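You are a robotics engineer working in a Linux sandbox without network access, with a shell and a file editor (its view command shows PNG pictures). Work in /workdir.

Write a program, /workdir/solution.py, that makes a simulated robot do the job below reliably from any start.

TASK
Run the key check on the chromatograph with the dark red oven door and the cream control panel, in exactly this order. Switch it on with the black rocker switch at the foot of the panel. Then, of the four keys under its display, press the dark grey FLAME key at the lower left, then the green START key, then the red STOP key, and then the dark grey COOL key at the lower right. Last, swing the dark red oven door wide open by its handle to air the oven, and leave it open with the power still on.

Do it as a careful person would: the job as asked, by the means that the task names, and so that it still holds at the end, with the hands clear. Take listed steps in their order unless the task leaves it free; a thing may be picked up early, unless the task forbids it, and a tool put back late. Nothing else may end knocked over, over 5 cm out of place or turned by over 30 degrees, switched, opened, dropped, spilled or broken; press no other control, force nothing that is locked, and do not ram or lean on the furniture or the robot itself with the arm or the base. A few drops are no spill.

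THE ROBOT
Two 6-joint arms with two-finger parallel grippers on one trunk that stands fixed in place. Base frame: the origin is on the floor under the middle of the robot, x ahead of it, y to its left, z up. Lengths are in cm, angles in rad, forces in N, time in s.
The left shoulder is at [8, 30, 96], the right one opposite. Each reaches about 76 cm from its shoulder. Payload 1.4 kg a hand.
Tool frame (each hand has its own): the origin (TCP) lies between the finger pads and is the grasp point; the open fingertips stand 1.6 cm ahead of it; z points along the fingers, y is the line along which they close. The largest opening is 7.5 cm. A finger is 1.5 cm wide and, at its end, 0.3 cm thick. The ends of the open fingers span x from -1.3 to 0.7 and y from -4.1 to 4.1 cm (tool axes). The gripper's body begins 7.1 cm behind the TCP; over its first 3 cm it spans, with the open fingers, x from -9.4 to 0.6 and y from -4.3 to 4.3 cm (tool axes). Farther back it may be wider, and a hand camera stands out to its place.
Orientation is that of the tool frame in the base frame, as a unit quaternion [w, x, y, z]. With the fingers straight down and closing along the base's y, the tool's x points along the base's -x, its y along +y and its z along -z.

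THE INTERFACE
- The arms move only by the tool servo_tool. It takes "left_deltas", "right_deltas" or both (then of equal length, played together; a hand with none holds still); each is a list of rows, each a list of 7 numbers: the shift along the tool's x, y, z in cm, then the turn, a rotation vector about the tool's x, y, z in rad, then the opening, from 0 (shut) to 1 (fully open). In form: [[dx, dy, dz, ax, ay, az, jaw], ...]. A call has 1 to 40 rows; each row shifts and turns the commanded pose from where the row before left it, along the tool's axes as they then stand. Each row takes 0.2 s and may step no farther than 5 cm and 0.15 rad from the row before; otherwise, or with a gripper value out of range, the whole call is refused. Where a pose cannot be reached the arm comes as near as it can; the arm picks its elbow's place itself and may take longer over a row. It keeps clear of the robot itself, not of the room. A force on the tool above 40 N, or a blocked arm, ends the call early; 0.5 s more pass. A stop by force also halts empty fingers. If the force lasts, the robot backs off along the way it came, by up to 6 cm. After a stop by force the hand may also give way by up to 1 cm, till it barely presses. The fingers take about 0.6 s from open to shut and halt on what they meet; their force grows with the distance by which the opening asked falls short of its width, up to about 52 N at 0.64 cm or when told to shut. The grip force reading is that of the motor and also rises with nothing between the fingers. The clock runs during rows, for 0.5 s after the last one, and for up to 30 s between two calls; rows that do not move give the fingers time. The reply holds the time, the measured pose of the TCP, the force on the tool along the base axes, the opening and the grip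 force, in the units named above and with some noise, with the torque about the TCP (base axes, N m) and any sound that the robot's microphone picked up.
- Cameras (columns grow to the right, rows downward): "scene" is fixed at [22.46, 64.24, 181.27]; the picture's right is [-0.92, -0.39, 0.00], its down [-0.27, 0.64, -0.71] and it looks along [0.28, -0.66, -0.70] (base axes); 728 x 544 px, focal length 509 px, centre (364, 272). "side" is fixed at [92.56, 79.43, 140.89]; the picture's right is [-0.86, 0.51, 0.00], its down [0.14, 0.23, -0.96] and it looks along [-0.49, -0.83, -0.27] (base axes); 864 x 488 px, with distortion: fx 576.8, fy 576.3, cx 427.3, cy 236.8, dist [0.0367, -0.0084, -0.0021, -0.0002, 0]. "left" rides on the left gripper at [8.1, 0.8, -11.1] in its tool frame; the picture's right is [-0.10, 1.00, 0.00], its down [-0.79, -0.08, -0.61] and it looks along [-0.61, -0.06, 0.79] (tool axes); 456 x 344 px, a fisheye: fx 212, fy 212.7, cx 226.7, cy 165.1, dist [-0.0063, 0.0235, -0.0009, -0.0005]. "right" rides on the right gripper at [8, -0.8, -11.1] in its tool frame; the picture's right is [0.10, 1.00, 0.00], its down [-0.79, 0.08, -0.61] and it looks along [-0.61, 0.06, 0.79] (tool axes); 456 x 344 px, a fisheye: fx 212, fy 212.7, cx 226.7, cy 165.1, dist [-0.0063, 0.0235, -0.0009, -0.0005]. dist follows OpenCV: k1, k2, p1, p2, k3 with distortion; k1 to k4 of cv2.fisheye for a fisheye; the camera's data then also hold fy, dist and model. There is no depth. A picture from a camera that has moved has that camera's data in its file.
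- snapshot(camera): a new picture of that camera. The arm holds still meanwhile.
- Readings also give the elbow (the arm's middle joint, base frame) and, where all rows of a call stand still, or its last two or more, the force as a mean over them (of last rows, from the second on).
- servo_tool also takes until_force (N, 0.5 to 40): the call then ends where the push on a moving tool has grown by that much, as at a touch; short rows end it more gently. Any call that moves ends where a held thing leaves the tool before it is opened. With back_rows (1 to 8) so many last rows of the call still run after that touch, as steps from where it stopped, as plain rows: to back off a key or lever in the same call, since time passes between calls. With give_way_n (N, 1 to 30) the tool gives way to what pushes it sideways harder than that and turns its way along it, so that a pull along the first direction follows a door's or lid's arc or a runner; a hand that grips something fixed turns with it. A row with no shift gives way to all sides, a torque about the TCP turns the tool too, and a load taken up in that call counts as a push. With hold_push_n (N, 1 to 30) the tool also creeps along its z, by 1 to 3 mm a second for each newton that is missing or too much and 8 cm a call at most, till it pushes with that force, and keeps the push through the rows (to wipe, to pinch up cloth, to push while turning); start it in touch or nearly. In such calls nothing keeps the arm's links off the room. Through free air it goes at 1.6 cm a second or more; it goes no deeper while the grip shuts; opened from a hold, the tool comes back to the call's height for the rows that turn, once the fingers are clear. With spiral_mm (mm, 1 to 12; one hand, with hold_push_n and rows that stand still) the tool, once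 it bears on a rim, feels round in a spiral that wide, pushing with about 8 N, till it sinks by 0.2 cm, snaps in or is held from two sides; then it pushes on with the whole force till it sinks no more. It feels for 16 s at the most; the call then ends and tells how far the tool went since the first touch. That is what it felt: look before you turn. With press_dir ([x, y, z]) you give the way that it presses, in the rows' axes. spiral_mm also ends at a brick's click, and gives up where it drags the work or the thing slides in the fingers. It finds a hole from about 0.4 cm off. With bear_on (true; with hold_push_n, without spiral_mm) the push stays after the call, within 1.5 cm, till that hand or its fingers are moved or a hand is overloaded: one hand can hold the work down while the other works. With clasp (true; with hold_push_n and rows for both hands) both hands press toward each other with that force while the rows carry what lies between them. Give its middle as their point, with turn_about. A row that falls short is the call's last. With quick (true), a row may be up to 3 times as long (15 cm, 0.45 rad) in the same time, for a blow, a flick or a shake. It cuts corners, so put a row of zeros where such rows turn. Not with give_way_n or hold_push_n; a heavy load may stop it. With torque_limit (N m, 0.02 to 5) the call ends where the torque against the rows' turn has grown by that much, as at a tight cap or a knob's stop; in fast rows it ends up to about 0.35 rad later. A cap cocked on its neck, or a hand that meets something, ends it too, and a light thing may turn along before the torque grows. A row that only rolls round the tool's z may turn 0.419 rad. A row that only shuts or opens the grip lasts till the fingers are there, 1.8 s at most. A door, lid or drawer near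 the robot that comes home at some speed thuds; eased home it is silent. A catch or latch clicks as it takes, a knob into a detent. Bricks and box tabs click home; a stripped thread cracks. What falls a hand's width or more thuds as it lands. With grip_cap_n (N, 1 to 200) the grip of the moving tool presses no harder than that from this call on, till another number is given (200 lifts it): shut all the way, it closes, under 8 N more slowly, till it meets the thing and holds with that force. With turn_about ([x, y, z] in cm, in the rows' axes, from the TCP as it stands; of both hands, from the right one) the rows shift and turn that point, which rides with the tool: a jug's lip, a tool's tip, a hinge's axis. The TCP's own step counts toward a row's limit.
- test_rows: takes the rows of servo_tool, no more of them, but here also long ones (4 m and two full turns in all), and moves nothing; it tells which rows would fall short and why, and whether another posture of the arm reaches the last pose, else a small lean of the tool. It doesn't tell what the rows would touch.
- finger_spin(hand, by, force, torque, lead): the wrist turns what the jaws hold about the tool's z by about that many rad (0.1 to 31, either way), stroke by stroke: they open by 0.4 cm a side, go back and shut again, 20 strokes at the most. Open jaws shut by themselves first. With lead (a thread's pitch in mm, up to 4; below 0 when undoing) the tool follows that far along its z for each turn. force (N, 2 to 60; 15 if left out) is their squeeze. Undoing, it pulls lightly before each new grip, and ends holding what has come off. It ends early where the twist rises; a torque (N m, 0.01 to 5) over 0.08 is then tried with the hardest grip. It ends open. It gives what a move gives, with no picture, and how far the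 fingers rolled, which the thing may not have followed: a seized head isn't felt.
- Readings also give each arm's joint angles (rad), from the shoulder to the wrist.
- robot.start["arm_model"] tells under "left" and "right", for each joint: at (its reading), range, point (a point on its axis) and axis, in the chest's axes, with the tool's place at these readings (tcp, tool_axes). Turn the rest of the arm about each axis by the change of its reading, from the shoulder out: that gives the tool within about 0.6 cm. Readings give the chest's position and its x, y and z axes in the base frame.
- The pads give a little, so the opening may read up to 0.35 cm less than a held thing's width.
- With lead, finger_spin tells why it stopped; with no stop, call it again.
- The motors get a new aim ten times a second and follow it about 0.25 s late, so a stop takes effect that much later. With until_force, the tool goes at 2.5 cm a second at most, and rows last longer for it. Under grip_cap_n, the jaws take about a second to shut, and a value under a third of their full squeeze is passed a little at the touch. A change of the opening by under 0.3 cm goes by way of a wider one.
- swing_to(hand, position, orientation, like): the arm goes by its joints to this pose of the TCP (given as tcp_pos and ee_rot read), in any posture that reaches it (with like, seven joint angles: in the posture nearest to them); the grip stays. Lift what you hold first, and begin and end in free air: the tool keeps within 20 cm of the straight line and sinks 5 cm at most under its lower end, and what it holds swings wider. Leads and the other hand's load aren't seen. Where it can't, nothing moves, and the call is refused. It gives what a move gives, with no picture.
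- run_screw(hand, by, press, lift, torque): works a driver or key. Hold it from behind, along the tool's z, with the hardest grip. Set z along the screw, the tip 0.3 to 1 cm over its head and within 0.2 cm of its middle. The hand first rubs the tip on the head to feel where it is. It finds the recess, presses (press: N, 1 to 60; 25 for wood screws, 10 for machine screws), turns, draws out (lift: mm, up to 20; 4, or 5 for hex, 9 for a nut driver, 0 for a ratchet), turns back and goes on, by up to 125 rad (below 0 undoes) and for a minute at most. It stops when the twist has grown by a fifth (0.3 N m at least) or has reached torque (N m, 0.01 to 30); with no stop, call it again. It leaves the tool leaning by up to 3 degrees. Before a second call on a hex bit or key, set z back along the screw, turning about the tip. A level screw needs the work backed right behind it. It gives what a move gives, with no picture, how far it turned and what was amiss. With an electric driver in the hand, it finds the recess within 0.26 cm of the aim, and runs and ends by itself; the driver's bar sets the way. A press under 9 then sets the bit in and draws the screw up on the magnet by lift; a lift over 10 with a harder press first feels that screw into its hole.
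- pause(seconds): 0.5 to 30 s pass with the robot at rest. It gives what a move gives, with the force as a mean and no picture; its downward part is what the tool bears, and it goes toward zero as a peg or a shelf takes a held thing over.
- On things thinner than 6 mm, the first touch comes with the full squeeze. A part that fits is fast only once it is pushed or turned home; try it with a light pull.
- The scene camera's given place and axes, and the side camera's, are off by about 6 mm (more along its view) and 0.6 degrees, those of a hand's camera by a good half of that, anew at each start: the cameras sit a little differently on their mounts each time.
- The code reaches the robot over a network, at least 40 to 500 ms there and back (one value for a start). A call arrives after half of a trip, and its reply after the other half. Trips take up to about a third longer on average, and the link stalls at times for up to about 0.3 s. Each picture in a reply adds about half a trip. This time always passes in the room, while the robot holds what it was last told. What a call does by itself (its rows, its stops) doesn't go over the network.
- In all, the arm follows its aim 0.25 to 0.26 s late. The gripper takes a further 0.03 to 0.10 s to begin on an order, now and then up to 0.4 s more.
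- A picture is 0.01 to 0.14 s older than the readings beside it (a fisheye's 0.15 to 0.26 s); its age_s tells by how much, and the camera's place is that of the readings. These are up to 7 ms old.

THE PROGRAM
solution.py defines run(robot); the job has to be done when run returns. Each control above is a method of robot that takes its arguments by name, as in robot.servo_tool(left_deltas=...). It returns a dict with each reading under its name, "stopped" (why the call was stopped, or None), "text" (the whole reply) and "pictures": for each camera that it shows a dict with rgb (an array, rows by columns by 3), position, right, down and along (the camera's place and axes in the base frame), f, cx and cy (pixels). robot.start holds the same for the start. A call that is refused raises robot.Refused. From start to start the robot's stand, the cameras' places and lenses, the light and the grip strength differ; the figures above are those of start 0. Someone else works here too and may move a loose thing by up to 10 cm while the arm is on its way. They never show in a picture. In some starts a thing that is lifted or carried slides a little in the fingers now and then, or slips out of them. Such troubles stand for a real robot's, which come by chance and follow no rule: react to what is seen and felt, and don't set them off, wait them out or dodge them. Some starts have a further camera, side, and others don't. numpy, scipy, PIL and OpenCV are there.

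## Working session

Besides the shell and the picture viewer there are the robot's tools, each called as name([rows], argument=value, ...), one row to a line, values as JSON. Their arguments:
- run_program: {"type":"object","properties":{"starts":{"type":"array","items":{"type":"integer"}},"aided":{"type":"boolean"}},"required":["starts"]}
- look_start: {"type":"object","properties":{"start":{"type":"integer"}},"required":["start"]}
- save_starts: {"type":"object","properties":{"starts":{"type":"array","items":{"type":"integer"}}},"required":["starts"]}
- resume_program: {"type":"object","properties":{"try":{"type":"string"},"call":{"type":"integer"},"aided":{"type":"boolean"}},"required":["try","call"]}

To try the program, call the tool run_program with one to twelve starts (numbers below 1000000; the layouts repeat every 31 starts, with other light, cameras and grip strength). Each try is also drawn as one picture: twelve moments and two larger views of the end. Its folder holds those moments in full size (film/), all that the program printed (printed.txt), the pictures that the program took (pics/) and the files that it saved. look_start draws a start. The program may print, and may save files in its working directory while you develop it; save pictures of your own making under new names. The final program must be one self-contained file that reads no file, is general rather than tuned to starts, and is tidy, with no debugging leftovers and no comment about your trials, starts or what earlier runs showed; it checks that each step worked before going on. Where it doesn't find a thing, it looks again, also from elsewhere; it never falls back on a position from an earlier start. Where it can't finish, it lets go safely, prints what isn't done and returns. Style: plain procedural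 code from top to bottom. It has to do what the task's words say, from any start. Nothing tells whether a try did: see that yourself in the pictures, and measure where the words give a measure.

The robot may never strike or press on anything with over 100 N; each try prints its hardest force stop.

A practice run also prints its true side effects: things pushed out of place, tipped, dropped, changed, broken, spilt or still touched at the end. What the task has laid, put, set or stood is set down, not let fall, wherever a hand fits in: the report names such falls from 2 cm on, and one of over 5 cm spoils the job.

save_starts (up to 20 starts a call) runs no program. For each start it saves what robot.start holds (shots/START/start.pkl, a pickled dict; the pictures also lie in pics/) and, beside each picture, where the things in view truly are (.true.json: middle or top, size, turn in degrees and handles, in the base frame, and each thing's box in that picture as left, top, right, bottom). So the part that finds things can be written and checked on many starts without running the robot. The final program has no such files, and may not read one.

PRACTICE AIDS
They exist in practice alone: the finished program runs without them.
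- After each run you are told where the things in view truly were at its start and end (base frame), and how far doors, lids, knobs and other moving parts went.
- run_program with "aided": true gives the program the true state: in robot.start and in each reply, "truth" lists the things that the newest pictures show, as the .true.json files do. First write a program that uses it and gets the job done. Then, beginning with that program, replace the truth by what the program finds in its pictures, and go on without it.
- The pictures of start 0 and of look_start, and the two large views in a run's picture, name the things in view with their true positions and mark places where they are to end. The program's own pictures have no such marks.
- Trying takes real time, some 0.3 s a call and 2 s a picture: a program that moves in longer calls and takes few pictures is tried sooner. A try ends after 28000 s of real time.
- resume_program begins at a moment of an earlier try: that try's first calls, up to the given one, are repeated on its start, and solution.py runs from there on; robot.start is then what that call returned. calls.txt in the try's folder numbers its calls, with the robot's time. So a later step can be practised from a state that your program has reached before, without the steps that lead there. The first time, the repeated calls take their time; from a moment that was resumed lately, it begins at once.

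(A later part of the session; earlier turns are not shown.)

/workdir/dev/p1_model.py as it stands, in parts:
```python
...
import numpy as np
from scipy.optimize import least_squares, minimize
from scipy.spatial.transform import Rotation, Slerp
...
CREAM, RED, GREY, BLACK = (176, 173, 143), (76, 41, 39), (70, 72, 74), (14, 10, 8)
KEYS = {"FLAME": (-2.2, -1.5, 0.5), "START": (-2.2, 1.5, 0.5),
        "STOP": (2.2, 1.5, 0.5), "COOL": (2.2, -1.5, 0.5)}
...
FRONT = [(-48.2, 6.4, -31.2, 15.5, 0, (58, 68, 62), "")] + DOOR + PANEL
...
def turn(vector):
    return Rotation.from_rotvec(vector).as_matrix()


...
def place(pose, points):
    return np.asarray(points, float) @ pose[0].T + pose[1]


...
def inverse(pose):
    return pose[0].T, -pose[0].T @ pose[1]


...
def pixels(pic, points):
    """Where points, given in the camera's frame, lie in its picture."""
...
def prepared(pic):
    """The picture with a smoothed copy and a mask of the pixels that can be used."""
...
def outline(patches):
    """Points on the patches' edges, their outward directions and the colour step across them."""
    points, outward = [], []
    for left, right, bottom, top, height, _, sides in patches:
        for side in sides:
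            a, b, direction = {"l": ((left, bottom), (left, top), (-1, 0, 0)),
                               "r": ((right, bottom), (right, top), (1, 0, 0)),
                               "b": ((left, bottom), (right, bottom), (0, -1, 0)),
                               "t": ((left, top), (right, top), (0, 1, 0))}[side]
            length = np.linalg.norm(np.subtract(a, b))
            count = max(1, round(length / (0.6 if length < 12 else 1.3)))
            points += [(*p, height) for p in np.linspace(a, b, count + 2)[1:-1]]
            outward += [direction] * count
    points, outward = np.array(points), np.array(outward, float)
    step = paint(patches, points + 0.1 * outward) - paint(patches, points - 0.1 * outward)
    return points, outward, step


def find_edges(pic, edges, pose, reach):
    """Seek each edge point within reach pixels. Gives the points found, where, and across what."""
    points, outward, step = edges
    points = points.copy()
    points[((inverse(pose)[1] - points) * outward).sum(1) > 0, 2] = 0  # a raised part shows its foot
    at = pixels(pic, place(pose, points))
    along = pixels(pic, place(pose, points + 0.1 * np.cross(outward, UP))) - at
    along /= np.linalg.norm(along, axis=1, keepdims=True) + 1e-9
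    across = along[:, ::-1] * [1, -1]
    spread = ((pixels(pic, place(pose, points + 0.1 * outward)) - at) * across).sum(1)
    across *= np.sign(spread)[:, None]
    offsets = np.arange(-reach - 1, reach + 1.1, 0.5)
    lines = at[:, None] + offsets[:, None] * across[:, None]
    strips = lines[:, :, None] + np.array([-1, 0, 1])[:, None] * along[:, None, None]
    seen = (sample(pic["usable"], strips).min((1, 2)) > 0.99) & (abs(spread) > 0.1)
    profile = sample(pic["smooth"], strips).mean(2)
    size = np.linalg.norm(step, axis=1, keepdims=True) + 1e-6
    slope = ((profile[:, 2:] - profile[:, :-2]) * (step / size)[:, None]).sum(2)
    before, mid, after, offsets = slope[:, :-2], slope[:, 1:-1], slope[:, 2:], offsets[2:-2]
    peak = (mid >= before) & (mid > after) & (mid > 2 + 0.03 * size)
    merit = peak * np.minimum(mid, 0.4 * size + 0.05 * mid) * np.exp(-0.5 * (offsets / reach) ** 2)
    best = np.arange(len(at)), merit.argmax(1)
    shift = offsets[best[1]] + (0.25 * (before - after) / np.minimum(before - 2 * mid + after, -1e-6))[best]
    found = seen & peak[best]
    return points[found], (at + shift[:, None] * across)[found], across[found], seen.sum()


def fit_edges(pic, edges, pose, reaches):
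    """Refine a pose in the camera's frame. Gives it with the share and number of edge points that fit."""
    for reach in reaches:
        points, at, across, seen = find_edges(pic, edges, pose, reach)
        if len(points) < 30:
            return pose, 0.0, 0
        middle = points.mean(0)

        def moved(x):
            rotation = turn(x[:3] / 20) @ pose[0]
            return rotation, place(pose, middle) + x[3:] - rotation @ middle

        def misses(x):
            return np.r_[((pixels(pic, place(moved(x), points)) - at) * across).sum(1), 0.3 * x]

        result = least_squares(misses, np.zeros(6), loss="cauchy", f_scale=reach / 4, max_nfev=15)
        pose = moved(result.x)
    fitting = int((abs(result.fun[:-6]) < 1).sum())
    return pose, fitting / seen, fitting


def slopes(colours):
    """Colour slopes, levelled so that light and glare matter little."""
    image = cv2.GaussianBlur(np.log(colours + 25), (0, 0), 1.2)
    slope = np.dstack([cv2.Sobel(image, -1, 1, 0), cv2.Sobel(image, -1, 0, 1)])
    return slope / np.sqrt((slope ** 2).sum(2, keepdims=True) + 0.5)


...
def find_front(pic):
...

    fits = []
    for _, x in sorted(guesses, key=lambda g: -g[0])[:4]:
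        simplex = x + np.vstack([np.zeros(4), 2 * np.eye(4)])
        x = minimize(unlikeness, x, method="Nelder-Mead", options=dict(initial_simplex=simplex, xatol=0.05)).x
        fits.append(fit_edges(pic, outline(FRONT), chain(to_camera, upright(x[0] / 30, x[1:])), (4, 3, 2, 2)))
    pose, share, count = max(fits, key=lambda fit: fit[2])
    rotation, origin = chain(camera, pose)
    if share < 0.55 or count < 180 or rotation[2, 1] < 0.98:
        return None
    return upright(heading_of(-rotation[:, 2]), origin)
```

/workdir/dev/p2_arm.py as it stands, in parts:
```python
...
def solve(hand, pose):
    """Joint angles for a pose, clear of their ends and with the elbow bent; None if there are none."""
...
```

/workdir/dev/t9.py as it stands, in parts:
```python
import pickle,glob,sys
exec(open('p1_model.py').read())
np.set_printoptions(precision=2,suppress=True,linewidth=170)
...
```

View /tmp/a.png

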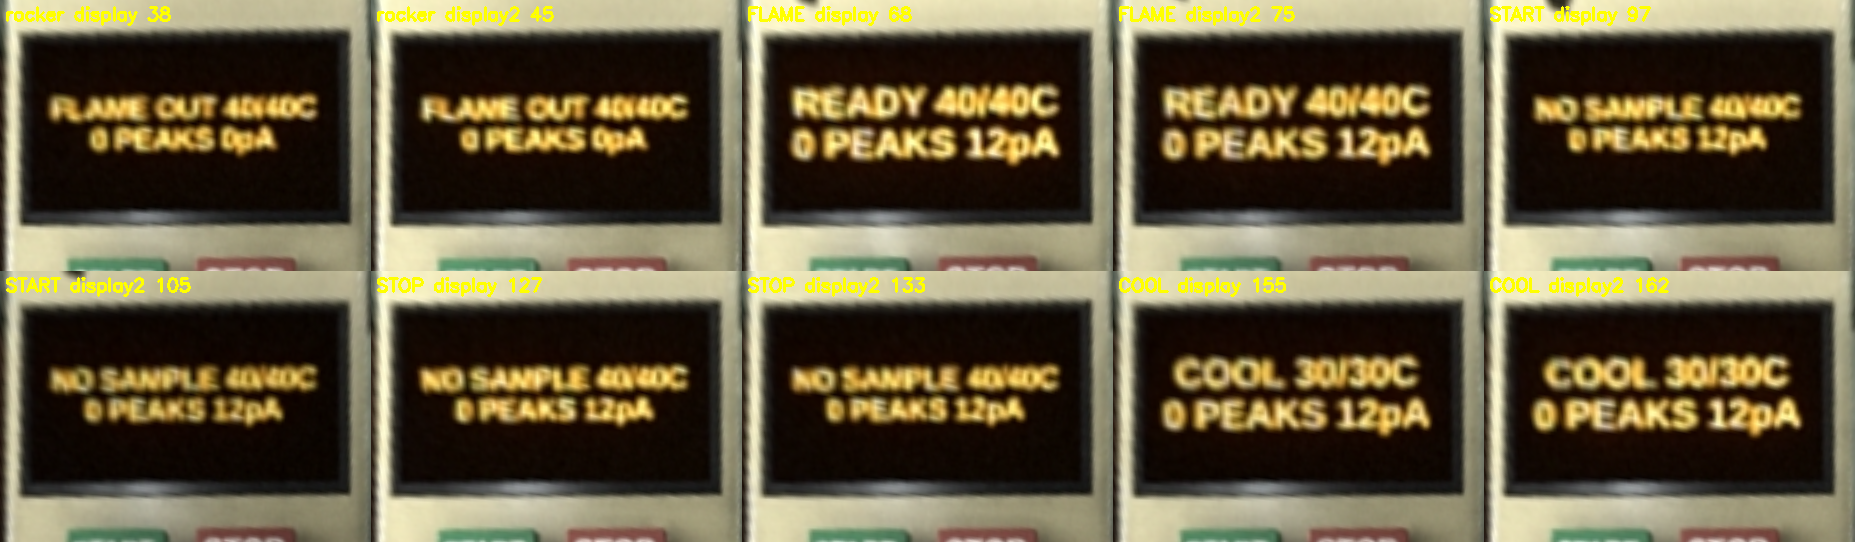

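```bash
cd /workdir/dev; python3 - <<'E'
s=open('p1_model.py').read()
s=s.replace('''    """Points on the patches' edges, their outward directions and the colour step across them."""
    points, outward = [], []''','''    """Points on the patches' edges, their outward directions, spacing and the colour step across them."""
    points, outward, spacing = [], [], []''')
s=s.replace('''            outward += [direction] * count
''','''            outward += [direction] * count
            spacing += [length / count] * count
''')
s=s.replace("return points, outward, step\n","return points, outward, np.array(spacing), step\n")
s=s.replace('''    """Seek each edge point within reach pixels. Gives the points found, where, and across what."""
    points, outward, step = edges''','''    """Seek each edge point within reach pixels.

    Gives the points found, their pixels, the edges' normals there, the pixels of edge that each
    stands for, and the pixels of edge that ought to be in view.
    """
    points, outward, spacing, step = edges''')
s=s.replace('''    along /= np.linalg.norm(along, axis=1, keepdims=True) + 1e-9
''','''    length = 10 * np.linalg.norm(along, axis=1) * spacing
    along /= np.linalg.norm(along, axis=1, keepdims=True) + 1e-9
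''')
s=s.replace("across[found], seen.sum()","across[found], length[found], length[seen].sum()")
a=s.index('def fit_edges');b=s.index('def slopes')
s=s[:a]+'''def fit_edges(pic, edges, pose, reaches):
    """Refine a pose in the camera's frame. Gives it with the share and the pixels of edge that fit."""
    for reach in reaches:
        points, at, across, length, seen = find_edges(pic, edges, pose, reach)
        if len(points) < 30:
            return pose, 0.0, 0.0
        middle = np.average(points, axis=0, weights=length)

        def moved(x):
            rotation = turn(x[:3] / 20) @ pose[0]
            return rotation, place(pose, middle) + x[3:] - rotation @ middle

        def misses(x):
            return ((pixels(pic, place(moved(x), points)) - at) * across).sum(1)

        x = np.zeros(6)
        jacobian = np.array([misses(1e-3 * unit) - misses(x) for unit in np.eye(6)]).T / 1e-3
        for _ in range(6):
            miss = misses(x)
            weighted = jacobian.T * length / (1 + (3 * miss / reach) ** 2)
            x -= np.linalg.solve(weighted @ jacobian + 2 * np.eye(6), weighted @ miss + 2 * x)
        fitting = length[abs(misses(x)) < 1.2].sum()
        pose = moved(x)
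    return pose, fitting / seen, fitting


'''+s[b:]
s=s.replace("least_squares, minimize","minimize").replace("count < 180","count < 450")
open('p1_model.py','w').write(s)
E
cat > t10.py <<'E'
import pickle,glob,json,sys
exec(open('p1_model.py').read())
np.set_printoptions(precision=2,suppress=True,linewidth=170)
P0=dict(pl=-6.3,pb=-29.4,pt=13.9,pz=0,dw=5.75,d0=3.63,d1=10.4,dz=0,kw=1.68,kh=0.77,kz=0.5,n0=-6,nw=1.0,nh=0.74,nz=0,nu=2.4,nv=2.0,
  lw=4.23,l0=-22.8,l1=-19.98,sw=1.05,s0=-27.4,s1=-24.33,sz=0.33,dl=-47.8,db=-29.5,dt=9.8,doz=0.0,tl=-47.8,t0=-2.0,t1=3.55,tz=0,v0=-43.85,v1=-15.8,vv=-21.85,vp=1.17,vh=0.34,vz=0.3,vb=0)
def build(p):
    D=[(p['dl'],-6.8,p['db'],p['dt'],p['doz'],RED,'lbt'),(p['tl'],-6.8,p['t0'],p['t1'],p['tz'],CREAM,'bt')]
    D+=[(p['v0'],p['v1'],y-p['vh'],y+p['vh'],p['vz'],CREAM,s) for y,s in zip(p['vv']-p['vp']*np.arange(5),("lrt","lr","lr","lr","lrb"))]
    Q=[(p['pl'],6.3,p['pb'],p['pt'],p['pz'],CREAM,'lbt'),(-p['dw'],p['dw'],p['d0'],p['d1'],p['dz'],BLACK,'lrbt'),(-p['lw'],p['lw'],p['l0'],p['l1'],0,(215,216,200),'lrbt'),(-p['sw'],p['sw'],p['s0'],p['s1'],p['sz'],(32,31,28),'lrbt')]
    Q+=[(x-p['kw'],x+p['kw'],y-p['kh'],y+p['kh'],p['kz'],c,'lrbt') for (x,y,z),c in zip(KEYS.values(),(GREY,(60,120,80),(135,60,58),GREY))]
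    Q+=[(x-p['nw'],x+p['nw'],y-p['nh'],y+p['nh'],p['nz'],(135,140,150),'lrbt') for x in (-p['nu'],0,p['nu']) for y in p['n0']-p['nv']*np.arange(4)]
    return [FRONT[0]]+D+Q
B0=build(P0);names=['body','door','stripe']+['vent']*5+['panel','disp','label','rocker']+['key']*4+['pad']*12
def pts(B,B0):
    o=[];lab=[];foot=[]
    for (l,r,b,t,h,_,sides),q,nm in zip(B,B0,names):
        for s in sides:
            a,c={'l':((l,b),(l,t)),'r':((r,b),(r,t)),'b':((l,b),(r,b)),'t':((l,t),(r,t))}[s]
            ln=q[3]-q[2] if s in 'lr' else q[1]-q[0];k=max(1,round(ln/(0.6 if ln<12 else 1.3)))
            o+=[(*x,h) for x in np.linspace(a,c,k+2)[1:-1]];lab+=[nm+s]*k
    return np.array(o),np.array(lab)
E0=outline(B0);_,lab=pts(B0,B0);raised=np.array([l[:3] in('key','roc','ven') for l in lab])
V=[]
for d in sys.argv[1:]:
  for f in sorted(glob.glob(f'../runs/{d}/v*.pkl')):
    p=pickle.load(open(f,'rb'))
    if 'display2' in p['tag'] or 'usable' not in p or 'door' in p['tag']: continue
    V.append([dict(prepared(p),usable=p['usable'].astype(np.float32)),p['pose']])
for pic,v,R,t in pickle.load(open('ba.pkl','rb'))[1]:
    if pic.get('model')=='fisheye' or len(V)%2 or 1: V.append([dict(prepared(pic),usable=v),(R,t)])
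print(len(V));P=dict(P0);keys=[k for k in P if k not in('tl',)]
for it in range(4):
    X,_=pts(build(P),B0);Ed=(X,)+E0[1:];M=[]
    for v in V:
        v[1],sh,c=fit_edges(v[0],Ed,v[1],(4,3,2))
        p_,at,ac,ln,seen=find_edges(v[0],Ed,v[1],4 if v[0].get('model')=='fisheye' else 2)
        idx=np.array([np.argmin(abs(X[:,:2]-q[:2]).sum(1)) for q in p_]);foot=(((inverse(v[1])[1]-X[idx])*E0[1][idx]).sum(1)>0)
        M.append((idx,foot,at,ac,ln))
    def res(x):
        p=dict(P);p.update(zip(keys,x));X=pts(build(p),B0)[0]
        out=[(x[:len(keys)]-[P0[k] for k in keys])*1,[((p['s0']+p['s1'])/2+25.9)*300]]
        for i,(v,(idx,foot,at,ac,ln)) in enumerate(zip(V,M)):
            y=x[len(keys)+6*i:][:6];Y=X[idx].copy();Y[foot,2]=0
            out.append(((pixels(v[0],place((turn(y[:3]/20)@v[1][0],v[1][1]+y[3:]),Y))-at)*ac).sum(1))
        return np.concatenate(out)
    x=np.r_[[P[k] for k in keys],np.zeros(6*len(V))];nk=len(keys)+1
    vi=np.r_[np.full(nk,-1),np.concatenate([np.full(len(m[0]),i) for i,m in enumerate(M)])];W=np.r_[np.full(nk,5.),np.concatenate([m[4] for m in M])]
    from scipy.sparse import csr_matrix,hstack,diags
    for _ in range(3):
        r=res(x);J1=np.array([(res(x+1e-3*np.eye(len(x))[j])-r)/1e-3 for j in range(len(keys))]).T;k=np.nonzero(vi>=0)[0];rr=[];cc=[];dd=[]
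        for j in range(6):
            d=x.copy();d[len(keys)+j::6]+=1e-3;rr.append(k);cc.append(6*vi[k]+j);dd.append(((res(d)-r)/1e-3)[k])
        J=hstack([csr_matrix(J1),csr_matrix((np.concatenate(dd),(np.concatenate(rr),np.concatenate(cc))),shape=(len(r),6*len(V)))]).tocsr()
        w=W/(1+(r/0.6)**2);w[:nk]=5;x-=np.linalg.solve((J.T@diags(w)@J).toarray()+1e-3*np.eye(len(x)),J.T@(w*r))
    P.update(zip(keys,map(float,x)))
    for i,v in enumerate(V): y=x[len(keys)+6*i:][:6];v[1]=(turn(y[:3]/20)@v[1][0],v[1][1]+y[3:])
    r=res(x)
print({k:round(v,2) for k,v in P.items()})
L=np.r_[['p']*nk,np.concatenate([lab[m[0]] for m in M])];fe=np.array([v[0].get('model')=='fisheye' for v in V]+[False])[vi]
print(' | '.join('%s %.1f/%.1f'%(l,np.median(r[(L==l)&fe]),np.percentile(abs(r[(L==l)&fe]),75)) for l in sorted(set(lab))))
E
time python3 t10.py 009_start8
```

```text
76
{'pl': -6.51, 'pb': -29.59, 'pt': 13.96, 'pz': -0.4, 'dw': 5.78, 'd0': 3.56, 'd1': 10.43, 'dz': -0.15, 'kw': 1.67, 'kh': 0.78, 'kz': 0.41, 'n0': -6.01, 'nw': 1.01, 'nh': 0.8, 'nz': -0.1, 'nu': 2.4, 'nv': 2.0, 'lw': 4.23, 'l0': -22.81, 'l1': -20.0, 'sw': 1.06, 's0': -27.46, 's1': -24.33, 'sz': 0.25, 'dl': -47.63, 'db': -29.59, 'dt': 9.82, 'doz': 0.05, 'tl': -47.8, 't0': -1.99, 't1': 3.53, 'tz': -0.02, 'v0': -43.71, 'v1': -15.79, 'vv': -21.86, 'vp': 1.15, 'vh': 0.33, 'vz': 0.4, 'vb': 0.0}
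dispb -0.1/0.4 | displ -0.0/0.3 | dispr 0.1/0.2 | dispt -0.0/0.4 | doorb -0.2/1.0 | doorl -0.2/2.8 | doort -0.6/1.9 | keyb -0.0/0.3 | keyl -0.0/0.4 | keyr -0.1/0.3 | keyt 0.0/0.3 | labelb 0.0/0.2 | labell -0.1/0.3 | labelr 0.1/0.3 | labelt 0.1/0.3 | padb 0.2/0.7 | padl -0.0/0.2 | padr 0.0/0.3 | padt 0.1/0.7 | panelb 0.3/0.5 | panell 0.0/0.2 | panelt 0.8/1.0 | rockerb -0.0/0.3 | rockerl 0.1/0.5 | rockerr 0.0/0.3 | rockert -0.0/0.3 | stripeb 0.2/0.3 | stripet 0.3/0.7 | ventb 0.0/0.3 | ventl -0.7/2.1 | ventr -0.2/0.3 | ventt -0.2/0.4
real	0m20.558s
user	0m19.615s
sys	0m0.706s
```

```bash
cd /workdir; ls; ls dev; ls runs; cat dev/p1_model.py
```

```text
dev
pics
runs
shots
solution.py
start0
t1.py
avg.npy
ba.pkl
cam.py
dbg.py
disp.py
e1.py
e2.py
e3.py
e4.py
e5.py
fit.py
kin.py
mot.py
p1_model.py
p2_arm.py
t10.py
t2.py
t3.py
t4.py
t5.py
t6.py
t7.py
t8.py
t9.py
views.pkl
003_start0
004_start0
005_start4
005_start8
006_start0
007_start8
008_start8
009_start8
"""Key check on the chromatograph: power on, FLAME, START, STOP, COOL, oven door wide open.

A fixed camera gives the instrument's place. Every touch is then aimed with the hand's own
camera, by fitting a drawing of the instrument's front to the picture.
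Lengths are in cm. A pose is a pair (rotation matrix, position).
"""
import cv2
import numpy as np
from scipy.optimize import minimize
from scipy.spatial.transform import Rotation, Slerp

# ---------------------------------------------------------------- the instrument's front
# Front frame: origin on the panel amid the four keys, x to the right, y up, z out of it.

CREAM, RED, GREY, BLACK = (176, 173, 143), (76, 41, 39), (70, 72, 74), (14, 10, 8)
KEYS = {"FLAME": (-2.2, -1.5, 0.5), "START": (-2.2, 1.5, 0.5),
        "STOP": (2.2, 1.5, 0.5), "COOL": (2.2, -1.5, 0.5)}
ROCKER_ON = (0.0, -25.1, 0.95)
HANDLE = np.array([-9.55, -18.4, 2.55])
HINGE = np.array([-47.8, -18.4, -0.2])
UP = np.array([0.0, 0.0, 1.0])

# A patch is (left, right, bottom, top, height, colour, its sides that show as sharp edges).
DOOR = [(-47.8, -6.8, -29.5, 9.8, 0, RED, "lbt"),
        (-47.8, -6.8, -2.0, 3.55, 0, CREAM, "lbt")]
DOOR += [(-43.85, -15.8, y - 0.34, y + 0.34, 0.3, CREAM, sides)
         for y, sides in zip(-21.85 - 1.17 * np.arange(5), ("lrt", "lr", "lr", "lr", "lrb"))]
PANEL = [(-6.3, 6.3, -29.4, 13.9, 0, CREAM, "lbt"),
         (-5.75, 5.75, 3.63, 10.4, 0, BLACK, "lrbt"),
         (-4.23, 4.23, -22.8, -19.98, 0, (215, 216, 200), "lrbt"),
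         (-1.05, 1.05, -27.4, -24.33, 0.33, (32, 31, 28), "lrbt")]
PANEL += [(x - 1.68, x + 1.68, y - 0.77, y + 0.77, z, colour, "lrbt")
          for (x, y, z), colour in zip(KEYS.values(), (GREY, (60, 120, 80), (135, 60, 58), GREY))]
PANEL += [(x - 1.0, x + 1.0, y - 0.74, y + 0.74, 0, (135, 140, 150), "lrbt")
          for x in (-2.4, 0, 2.4) for y in (-6, -8, -10, -12)]
FRONT = [(-48.2, 6.4, -31.2, 15.5, 0, (58, 68, 62), "")] + DOOR + PANEL


class GiveUp(Exception):
    """A step cannot be finished."""


# ---------------------------------------------------------------- geometry

def turn(vector):
    return Rotation.from_rotvec(vector).as_matrix()


def turn_vector(matrix):
    return Rotation.from_matrix(matrix).as_rotvec()


def place(pose, points):
    return np.asarray(points, float) @ pose[0].T + pose[1]


def chain(a, b):
    return a[0] @ b[0], a[0] @ b[1] + a[1]


def inverse(pose):
    return pose[0].T, -pose[0].T @ pose[1]


def upright(heading, position):
    """Pose of a front that one faces when looking along this heading."""
    c, s = np.cos(heading), np.sin(heading)
    return np.array([[s, 0, -c], [-c, 0, -s], [0, 1, 0]]), np.asarray(position, float)


def heading_of(direction):
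    return np.arctan2(direction[1], direction[0])


def swung(angle):
    """Pose of the door in the front frame when it is open by this many degrees."""
    rotation = turn([0, -np.radians(angle), 0])
    return rotation, HINGE - rotation @ HINGE


# ---------------------------------------------------------------- pictures

def camera_pose(pic):
    axes = np.array([pic["right"], pic["down"], pic["along"]], float).T
    return Rotation.from_matrix(axes).as_matrix(), np.array(pic["position"], float)


def pixels(pic, points):
    """Where points, given in the camera's frame, lie in its picture."""
    x, y, z = np.moveaxis(points, -1, 0)
    k = pic.get("dist")
    if pic.get("model") == "fisheye":
        r = np.hypot(x, y) + 1e-9
        t = np.arctan2(r, z)
        scale = t * np.polyval([k[3], k[2], k[1], k[0], 1], np.minimum(t * t, 3)) / r
        a, b = x * scale, y * scale
    else:
        a, b = x / np.maximum(z, 0.1), y / np.maximum(z, 0.1)
        if k is not None:
            r2 = np.minimum(a * a + b * b, 2)
            scale = np.polyval([k[4], k[1], k[0], 1], r2)
            a, b = (a * scale + 2 * k[2] * a * b + k[3] * (r2 + 2 * a * a),
                    b * scale + 2 * k[3] * a * b + k[2] * (r2 + 2 * b * b))
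    return np.stack([pic["f"] * a + pic["cx"], pic.get("fy", pic["f"]) * b + pic["cy"]], -1) - 0.5


def sample(image, at):
    flat = np.clip(at, -1e4, 1e4).astype(np.float32).reshape(at.shape[0], -1, 2)
    return cv2.remap(image, flat, None, cv2.INTER_LINEAR).reshape(at.shape[:-1] + image.shape[2:])


def prepared(pic):
    """The picture with a smoothed copy and a mask of the pixels that can be used."""
    height, width = pic["rgb"].shape[:2]
    usable = np.zeros((height, width), np.float32)
    usable[2:-2, 2:-2] = 1
    if pic.get("model") == "fisheye":
        rows, columns = np.mgrid[:height, :width]
        usable[np.hypot(columns - pic["cx"], rows - pic["cy"]) > 1.05 * pic["f"]] = 0
    smooth = cv2.GaussianBlur(pic["rgb"].astype(np.float32), (0, 0), 0.7)
    return dict(pic, smooth=smooth, usable=usable)


def mesh(left, right, bottom, top, step, height=0.0):
    x, y = np.meshgrid(np.arange(left + step / 2, right, step), np.arange(bottom + step / 2, top, step))
    return np.dstack([x, y, np.full(x.shape, height)])


def flattened(pic, pose, points):
    """Colours at points of a thing that has this pose in the camera's frame, and which are seen."""
    at = pixels(pic, place(pose, points))
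    return sample(pic["smooth"], at), sample(pic["usable"], at) > 0.99


# ---------------------------------------------------------------- fitting the drawing

def paint(patches, points):
    colours = np.full(points.shape[:-1] + (3,), 25, np.float32)
    x, y = points[..., 0], points[..., 1]
    for left, right, bottom, top, _, colour, _ in patches:
        colours[(x >= left) & (x < right) & (y >= bottom) & (y < top)] = colour
    return colours


def outline(patches):
    """Points on the patches' edges, their outward directions, spacing and the colour step across them."""
    points, outward, spacing = [], [], []
    for left, right, bottom, top, height, _, sides in patches:
        for side in sides:
            a, b, direction = {"l": ((left, bottom), (left, top), (-1, 0, 0)),
                               "r": ((right, bottom), (right, top), (1, 0, 0)),
                               "b": ((left, bottom), (right, bottom), (0, -1, 0)),
                               "t": ((left, top), (right, top), (0, 1, 0))}[side]
            length = np.linalg.norm(np.subtract(a, b))
            count = max(1, round(length / (0.6 if length < 12 else 1.3)))
            points += [(*p, height) for p in np.linspace(a, b, count + 2)[1:-1]]
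            outward += [direction] * count
            spacing += [length / count] * count
    points, outward = np.array(points), np.array(outward, float)
    step = paint(patches, points + 0.1 * outward) - paint(patches, points - 0.1 * outward)
    return points, outward, np.array(spacing), step


def find_edges(pic, edges, pose, reach):
    """Seek each edge point within reach pixels.

    Gives the points found, their pixels, the edges' normals there, the pixels of edge that each
    stands for, and the pixels of edge that ought to be in view.
    """
    points, outward, spacing, step = edges
    points = points.copy()
    points[((inverse(pose)[1] - points) * outward).sum(1) > 0, 2] = 0  # a raised part shows its foot
    at = pixels(pic, place(pose, points))
    along = pixels(pic, place(pose, points + 0.1 * np.cross(outward, UP))) - at
    length = 10 * np.linalg.norm(along, axis=1) * spacing
    along /= np.linalg.norm(along, axis=1, keepdims=True) + 1e-9
    across = along[:, ::-1] * [1, -1]
    spread = ((pixels(pic, place(pose, points + 0.1 * outward)) - at) * across).sum(1)
    across *= np.sign(spread)[:, None]
    offsets = np.arange(-reach - 1, reach + 1.1, 0.5)
    lines = at[:, None] + offsets[:, None] * across[:, None]
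    strips = lines[:, :, None] + np.array([-1, 0, 1])[:, None] * along[:, None, None]
    seen = (sample(pic["usable"], strips).min((1, 2)) > 0.99) & (abs(spread) > 0.1)
    profile = sample(pic["smooth"], strips).mean(2)
    size = np.linalg.norm(step, axis=1, keepdims=True) + 1e-6
    slope = ((profile[:, 2:] - profile[:, :-2]) * (step / size)[:, None]).sum(2)
    before, mid, after, offsets = slope[:, :-2], slope[:, 1:-1], slope[:, 2:], offsets[2:-2]
    peak = (mid >= before) & (mid > after) & (mid > 2 + 0.03 * size)
    merit = peak * np.minimum(mid, 0.4 * size + 0.05 * mid) * np.exp(-0.5 * (offsets / reach) ** 2)
    best = np.arange(len(at)), merit.argmax(1)
    shift = offsets[best[1]] + (0.25 * (before - after) / np.minimum(before - 2 * mid + after, -1e-6))[best]
    found = seen & peak[best]
    return points[found], (at + shift[:, None] * across)[found], across[found], length[found], length[seen].sum()


def fit_edges(pic, edges, pose, reaches):
    """Refine a pose in the camera's frame. Gives it with the share and the pixels of edge that fit."""
    for reach in reaches:
        points, at, across, length, seen = find_edges(pic, edges, pose, reach)
        if len(points) < 30:
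            return pose, 0.0, 0.0
        middle = np.average(points, axis=0, weights=length)

        def moved(x):
            rotation = turn(x[:3] / 20) @ pose[0]
            return rotation, place(pose, middle) + x[3:] - rotation @ middle

        def misses(x):
            return ((pixels(pic, place(moved(x), points)) - at) * across).sum(1)

        x = np.zeros(6)
        jacobian = np.array([misses(1e-3 * unit) - misses(x) for unit in np.eye(6)]).T / 1e-3
        for _ in range(6):
            miss = misses(x)
            weighted = jacobian.T * length / (1 + (3 * miss / reach) ** 2)
            x -= np.linalg.solve(weighted @ jacobian + 2 * np.eye(6), weighted @ miss + 2 * x)
        fitting = length[abs(misses(x)) < 1.2].sum()
        pose = moved(x)
    return pose, fitting / seen, fitting


def slopes(colours):
    """Colour slopes, levelled so that light and glare matter little."""
    image = cv2.GaussianBlur(np.log(colours + 25), (0, 0), 1.2)
    slope = np.dstack([cv2.Sobel(image, -1, 1, 0), cv2.Sobel(image, -1, 0, 1)])
    return slope / np.sqrt((slope ** 2).sum(2, keepdims=True) + 0.5)


def slide_over(pic, patches, pose, reach):
    """Guesses at a pose, best first: the drawing is slid in its plane, at a few turns and distances."""
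    step, box = 0.25, np.array([-32, 8, -32, 15])
    drawing = slopes(paint(patches, mesh(*(box + reach * np.array([-1, 1, -1, 1])), step)))
    drawing = cv2.GaussianBlur(drawing, (0, 0), 1.0)
    foot = inverse(pose)[1] * [1, 1, 0]
    guesses = []
    for roll in np.radians([-5, 0, 5]):
        for depth in (-3, -1.5, 0, 1.5, 3):
            trial = chain(pose, (turn(UP * roll), foot - turn(UP * roll) @ foot + UP * depth))
            colours, seen = flattened(pic, trial, mesh(*box, step))
            seen = cv2.erode(seen.astype(np.float32), np.ones((7, 7)))
            image = slopes(colours) * seen[..., None]
            score = sum(cv2.matchTemplate(drawing[..., k], image[..., k], cv2.TM_CCORR) for k in range(6))
            energy = cv2.matchTemplate((drawing ** 2).sum(2), seen, cv2.TM_CCORR)
            score /= np.sqrt((abs(energy) + 1) * ((image ** 2).sum() + 1))
            _, best, _, at = cv2.minMaxLoc(score)
            guesses.append((best, (trial[0], place(trial, [*(reach - step * np.array(at)), 0]))))
    return [guess for _, guess in sorted(guesses, key=lambda g: -g[0])]


def find_front(pic):
    """The front's pose in the base frame from one picture, with no prior guess; None if not seen."""
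    camera = camera_pose(pic)
    to_camera = inverse(camera)
    step, box = 1.5, (-51, 9, -33, 15)
    drawing = cv2.resize(paint(FRONT, mesh(*box, step / 3)), None, fx=1 / 3, fy=1 / 3, interpolation=cv2.INTER_AREA)
    soft = dict(pic, smooth=cv2.GaussianBlur(pic["smooth"], (0, 0), 2))
    guesses = []
    for heading in heading_of(camera[0][:, 2]) + np.radians(np.arange(-80, 81, 10)):
        for distance in 45 * 1.08 ** np.arange(21):
            plane = upright(heading, place(camera, [0, 0, distance]))
            colours, _ = flattened(soft, chain(to_camera, plane), mesh(-105, 105, -75, 75, step))
            _, best, _, at = cv2.minMaxLoc(cv2.matchTemplate(colours + 1, drawing, cv2.TM_CCOEFF_NORMED))
            origin = place(plane, [at[0] * step - 105 - box[0], at[1] * step - 75 - box[2], 0])
            guesses.append((best, np.r_[30 * heading, origin]))
    wanted = drawing - drawing.mean((0, 1))

    def unlikeness(x):
        colours, _ = flattened(soft, chain(to_camera, upright(x[0] / 30, x[1:])), mesh(*box, step))
        colours -= colours.mean((0, 1))
        return -(colours * wanted).sum() / (np.linalg.norm(colours) * np.linalg.norm(wanted) + 1)

    fits = []
    for _, x in sorted(guesses, key=lambda g: -g[0])[:4]:
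        simplex = x + np.vstack([np.zeros(4), 2 * np.eye(4)])
        x = minimize(unlikeness, x, method="Nelder-Mead", options=dict(initial_simplex=simplex, xatol=0.05)).x
        fits.append(fit_edges(pic, outline(FRONT), chain(to_camera, upright(x[0] / 30, x[1:])), (4, 3, 2, 2)))
    pose, share, count = max(fits, key=lambda fit: fit[2])
    rotation, origin = chain(camera, pose)
    if share < 0.55 or count < 450 or rotation[2, 1] < 0.98:
        return None
    return upright(heading_of(-rotation[:, 2]), origin)
```

```bash
cd /workdir/dev; cat p2_arm.py; cat dbg.py; cat e4.py
```

```text
# ---------------------------------------------------------------- the arms

def new_hand(robot, name):
    """All that is known of one arm: its joints, its last readings and how far off these are."""
    start = robot.start
    model = start["arm_model"][name]
    chest = np.array(start["chest axes"], float).T, np.array(start["chest position"], float)
    used = np.linalg.norm(model["axis"], axis=1) > 0.5
    axes = np.array(model["axis"], float)[used] @ chest[0].T
    tool = Rotation.from_matrix(np.array(model["tool_axes"]).T).as_matrix(), np.array(model["tcp"])
    return dict(robot=robot, name=name, reply=start, jaw=1.0, used=used,
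                at=np.array(model["at"])[used], limits=np.array(model["range"])[used],
                points=place(chest, model["point"])[used], tool=chain(chest, tool),
                axes=axes / np.linalg.norm(axes, axis=1, keepdims=True),
                tilt=np.eye(3), offset=np.zeros(3), mount=np.zeros(3))


def reading(hand, what):
    return np.array(hand["reply"][hand["name"] + "_" + what], float)


def joints(hand):
    return reading(hand, "joint angles")[hand["used"]]


def read_pose(hand):
    return Rotation.from_quat(np.roll(reading(hand, "ee_rot"), -1)).as_matrix(), reading(hand, "tcp_pos")


def as_seen(hand, pose):
    """Where the tool is, going by its camera, when the motors read this pose."""
    return hand["tilt"] @ pose[0], pose[1] + hand["offset"]


def tool_pose(hand):
    return as_seen(hand, read_pose(hand))


def forward(hand, angles):
    """The tool's pose at these joint angles, with each joint's place and axis."""
    pose, points, axes = (np.eye(3), np.zeros(3)), [], []
    for point, axis, rotation in zip(hand["points"], hand["axes"],
                                     turn(hand["axes"] * (angles - hand["at"])[:, None])):
        points.append(place(pose, point))
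        axes.append(pose[0] @ axis)
        pose = chain(pose, (rotation, point - rotation @ point))
    return as_seen(hand, chain(pose, hand["tool"])), np.array(points) + hand["offset"], np.array(axes)


def solve(hand, pose):
    """Joint angles for a pose, clear of their ends and with the elbow bent; None if there are none."""
    low, high = (hand["limits"] + [0.08, -0.08]).T
    low[2] = 0.45
    angles = hand["at"] * [0, 1, 1, 0, 1, 0]
    for _ in range(80):
        (rotation, position), points, axes = forward(hand, angles)
        miss = np.r_[pose[1] - position, 20 * turn_vector(pose[0] @ rotation.T)]
        if np.linalg.norm(miss) < 0.05:
            return angles
        jacobian = np.vstack([np.cross(axes, position - points).T, 20 * axes.T])
        change = np.linalg.solve(jacobian.T @ jacobian + np.eye(6), jacobian.T @ miss)
        angles = np.clip(angles + change * min(1, 0.4 / abs(change).max()), low, high)
    return None


def pointing(heading, dip=0.0):
    """Tool axes with the fingers along a heading (rad), dipped (degrees), closing level, camera below."""
    return turn(UP * heading) @ turn([0, np.radians(90 + dip), 0])


def play(hand, rows, **options):
    """Run rows of (shift, turn). Tells whether all of them ran."""
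    rows = [[*map(float, row), float(hand["jaw"])] for row in rows]
    for first in range(0, len(rows), 40):
        hand["reply"] = hand["robot"].servo_tool(**{hand["name"] + "_deltas": rows[first:first + 40]}, **options)
        if hand["reply"]["stopped"] or "out of reach" in hand["reply"]["text"]:
            return False
    return True


def rows_through(poses, step):
    """Rows along straight lines through poses, starting and ending gently, at most step cm each."""
    places = np.array([position for _, position in poses])
    turns = Rotation.from_matrix([rotation for rotation, _ in poses])
    lengths = np.maximum(np.linalg.norm(np.diff(places, axis=0), axis=1) / step,
                         (turns[:-1].inv() * turns[1:]).magnitude() / 0.13)
    way = np.r_[0, np.cumsum(lengths + 1e-6)]
    speeds = np.ones(int(way[-1]) + 4)
    speeds[[0, -1]], speeds[[1, -2]] = 0.25, 0.7
    stops = np.minimum(np.r_[0, np.cumsum(speeds)] / speeds.sum(), 1) * way[-1]
    places = np.array([np.interp(stops, way, axis) for axis in places.T]).T
    turns = Slerp(way, turns)(stops)
    return np.c_[turns[:-1].inv().apply(np.diff(places, axis=0)), (turns[:-1].inv() * turns[1:]).as_rotvec()]


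def move(hand, poses, step=3.0, **options):
    return play(hand, rows_through([tool_pose(hand), *poses], step), **options)


def settle(hand):
    """Wait till the arm has stopped swaying."""
    for _ in range(5):
        before = reading(hand, "tcp_pos")
        hand["reply"] = hand["robot"].pause(seconds=0.5)
        if np.linalg.norm(reading(hand, "tcp_pos") - before) < 0.08:
            return


def by_joints(hand, postures):
    """Poses along straight lines in joint angles, from where the arm is through these postures."""
    poses, last = [], joints(hand)
    for posture in postures:
        count = int(abs(posture - last).max() / 0.08) + 2
        poses += [forward(hand, angles)[0] for angles in np.linspace(last, posture, count)[1:]]
        last = posture
    return poses


# ---------------------------------------------------------------- looking with a hand

def hand_picture(hand):
    """A picture from the hand's camera with the gripper masked out, and that camera's pose on the tool."""
    settle(hand)
    pic = prepared(hand["robot"].snapshot(camera=hand["name"])["pictures"][hand["name"]])
    rotation, position = chain(inverse(read_pose(hand)), camera_pose(pic))
    pic["on_tool"] = rotation, position + hand["mount"]
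    gap = reading(hand, "gripper_width") / 2
    solids = [[(x, side * (gap + y), z) for x, y, z in
               ((1.2, -0.6, 2.0), (1.2, 0.8, 2.0), (1.2, -0.6, -6.5), (1.2, 3.3, -6.5),
                (-9, -0.6, -6), (-5, 3.3, -6))] for side in (-1, 1)]
    solids.append([(x, y, z) for x in (1, -10) for y in (-6, 6) for z in (-6.5, -14)])
    for solid in solids:
        hull = cv2.convexHull(pixels(pic, place(inverse(pic["on_tool"]), solid)).astype(np.int32))
        cv2.fillConvexPoly(pic["usable"], hull, 0)
    return pic


def fit_picture(pic, patches, guess, search):
    """Pose of the patches in the camera's frame, sought near a guess; None if they do not fit."""
    edges = outline(patches)
    fits = [fit_edges(pic, edges, guess, (6, 4, 3, 2, 2))]
    if search or fits[0][1] < 0.7:
        fits += [fit_edges(pic, edges, start, (8, 6, 4, 3, 2, 2))
                 for start in slide_over(pic, patches, guess, 8)[:5]]
    pose, share, count = max(fits, key=lambda fit: fit[1] * fit[2])
    pic["quality"] = share, count
    if share < 0.55 or count < 60 or np.linalg.norm(turn_vector(pose[0] @ guess[0].T)) > 0.25:
        return None
    return pose


def look(hand, patches, pose, search=False):
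    """Correct the hand's readings by a look at patches of known pose. Gives the picture, or None."""
    pic = hand_picture(hand)
    guess = chain(inverse(chain(tool_pose(hand), pic["on_tool"])), pose)
    pic["pose"] = fit_picture(pic, patches, guess, search)
    if pic["pose"] is None:
        return None
    rotation, position = chain(chain(pose, inverse(pic["pose"])), inverse(pic["on_tool"]))
    hand["tilt"], hand["offset"] = rotation @ read_pose(hand)[0].T, position - read_pose(hand)[1]
    return pic
import pickle
np.set_printoptions(precision=2,suppress=True,linewidth=200)
N=[0]
def tr(r): return ' '.join('%s=%.2g'%(t['name'].split()[2][:4],t['now']) for t in r.get('truth',[]) if 'flame chrom' in t['name'] and abs(t['now'])>0.005)
def extra(r): return [l[:60] for l in r['text'].split('\n') if not l.startswith(('left_','right_','chest','time','right joints','left joints','stopped'))]
def dump(pic,tag,H):
    pickle.dump(dict({k:v for k,v in pic.items() if k not in('smooth','usable')},usable=pic['usable']>0,tag=tag,reply=H['reply'],hand=H['name']),open('v%03d.pkl'%N[0],'wb'));N[0]+=1
TIP=np.array([0.05,0,1.6])
def run(robot):
    front=find_front(prepared(robot.start['pictures']['scene']));H=new_hand(robot,'right')
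    hd=heading_of(-front[0][:,2]);n=front[0][:,2]
    def at(pt,off,R): return R,place(front,pt)+n*off-R@TIP
    def lk(tag,pt=None,search=False):
        r=H['reply']
        pic=look(H,FRONT,front,search);tp=place(inverse(front),place(tool_pose(H),TIP))
        print(tag,'q',pic and np.array(pic['quality']),'tip',tp-(pt or 0),'off',H['offset'],np.degrees(turn_vector(H['tilt'])),'F',(np.array(r['right_contact_force'])@front[0]).round(0),'el %.2f'%joints(H)[2],(r['stopped'] or '')[:17],tr(r),extra(r))
        if pic: dump(pic,tag,H)
    R=pointing(hd+np.radians(22),10)
    q=solve(H,at((0,-14,0),12,R));q0=joints(H);qa=q0.copy();qa[1]=-0.1;qa[2]=1.8;qa[0]=0.3
    move(H,by_joints(H,[qa,q]),step=4);lk('view',search=True)
    move(H,[at((0,-22,0),6,R)]);lk('tips')
    H['jaw']=0
    for name,pt,dip in [('rocker',ROCKER_ON,15)]+[(k,v,-10) for k,v in KEYS.items()]:
        R=pointing(hd+np.radians(25),dip)
        for off in (4,2.2,1.0):
            move(H,[at(pt,off,R)],step=3 if off==4 else 1);lk(f'{name} {off}',pt)
        d=tool_pose(H)[0].T@-n
        L=place(inverse(front),place(tool_pose(H),TIP))[2]-pt[2]+1.3
        play(H,[np.r_[d*L/10,0,0,0]]*10,until_force=16);lk(name+' pressed',pt)
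        play(H,[np.r_[-d*1.0,0,0,0]]*4)
        move(H,[at((0,6,0),7,pointing(hd+np.radians(25),-10))]);lk(name+' display')
        robot.pause(seconds=4);lk(name+' display2')
```

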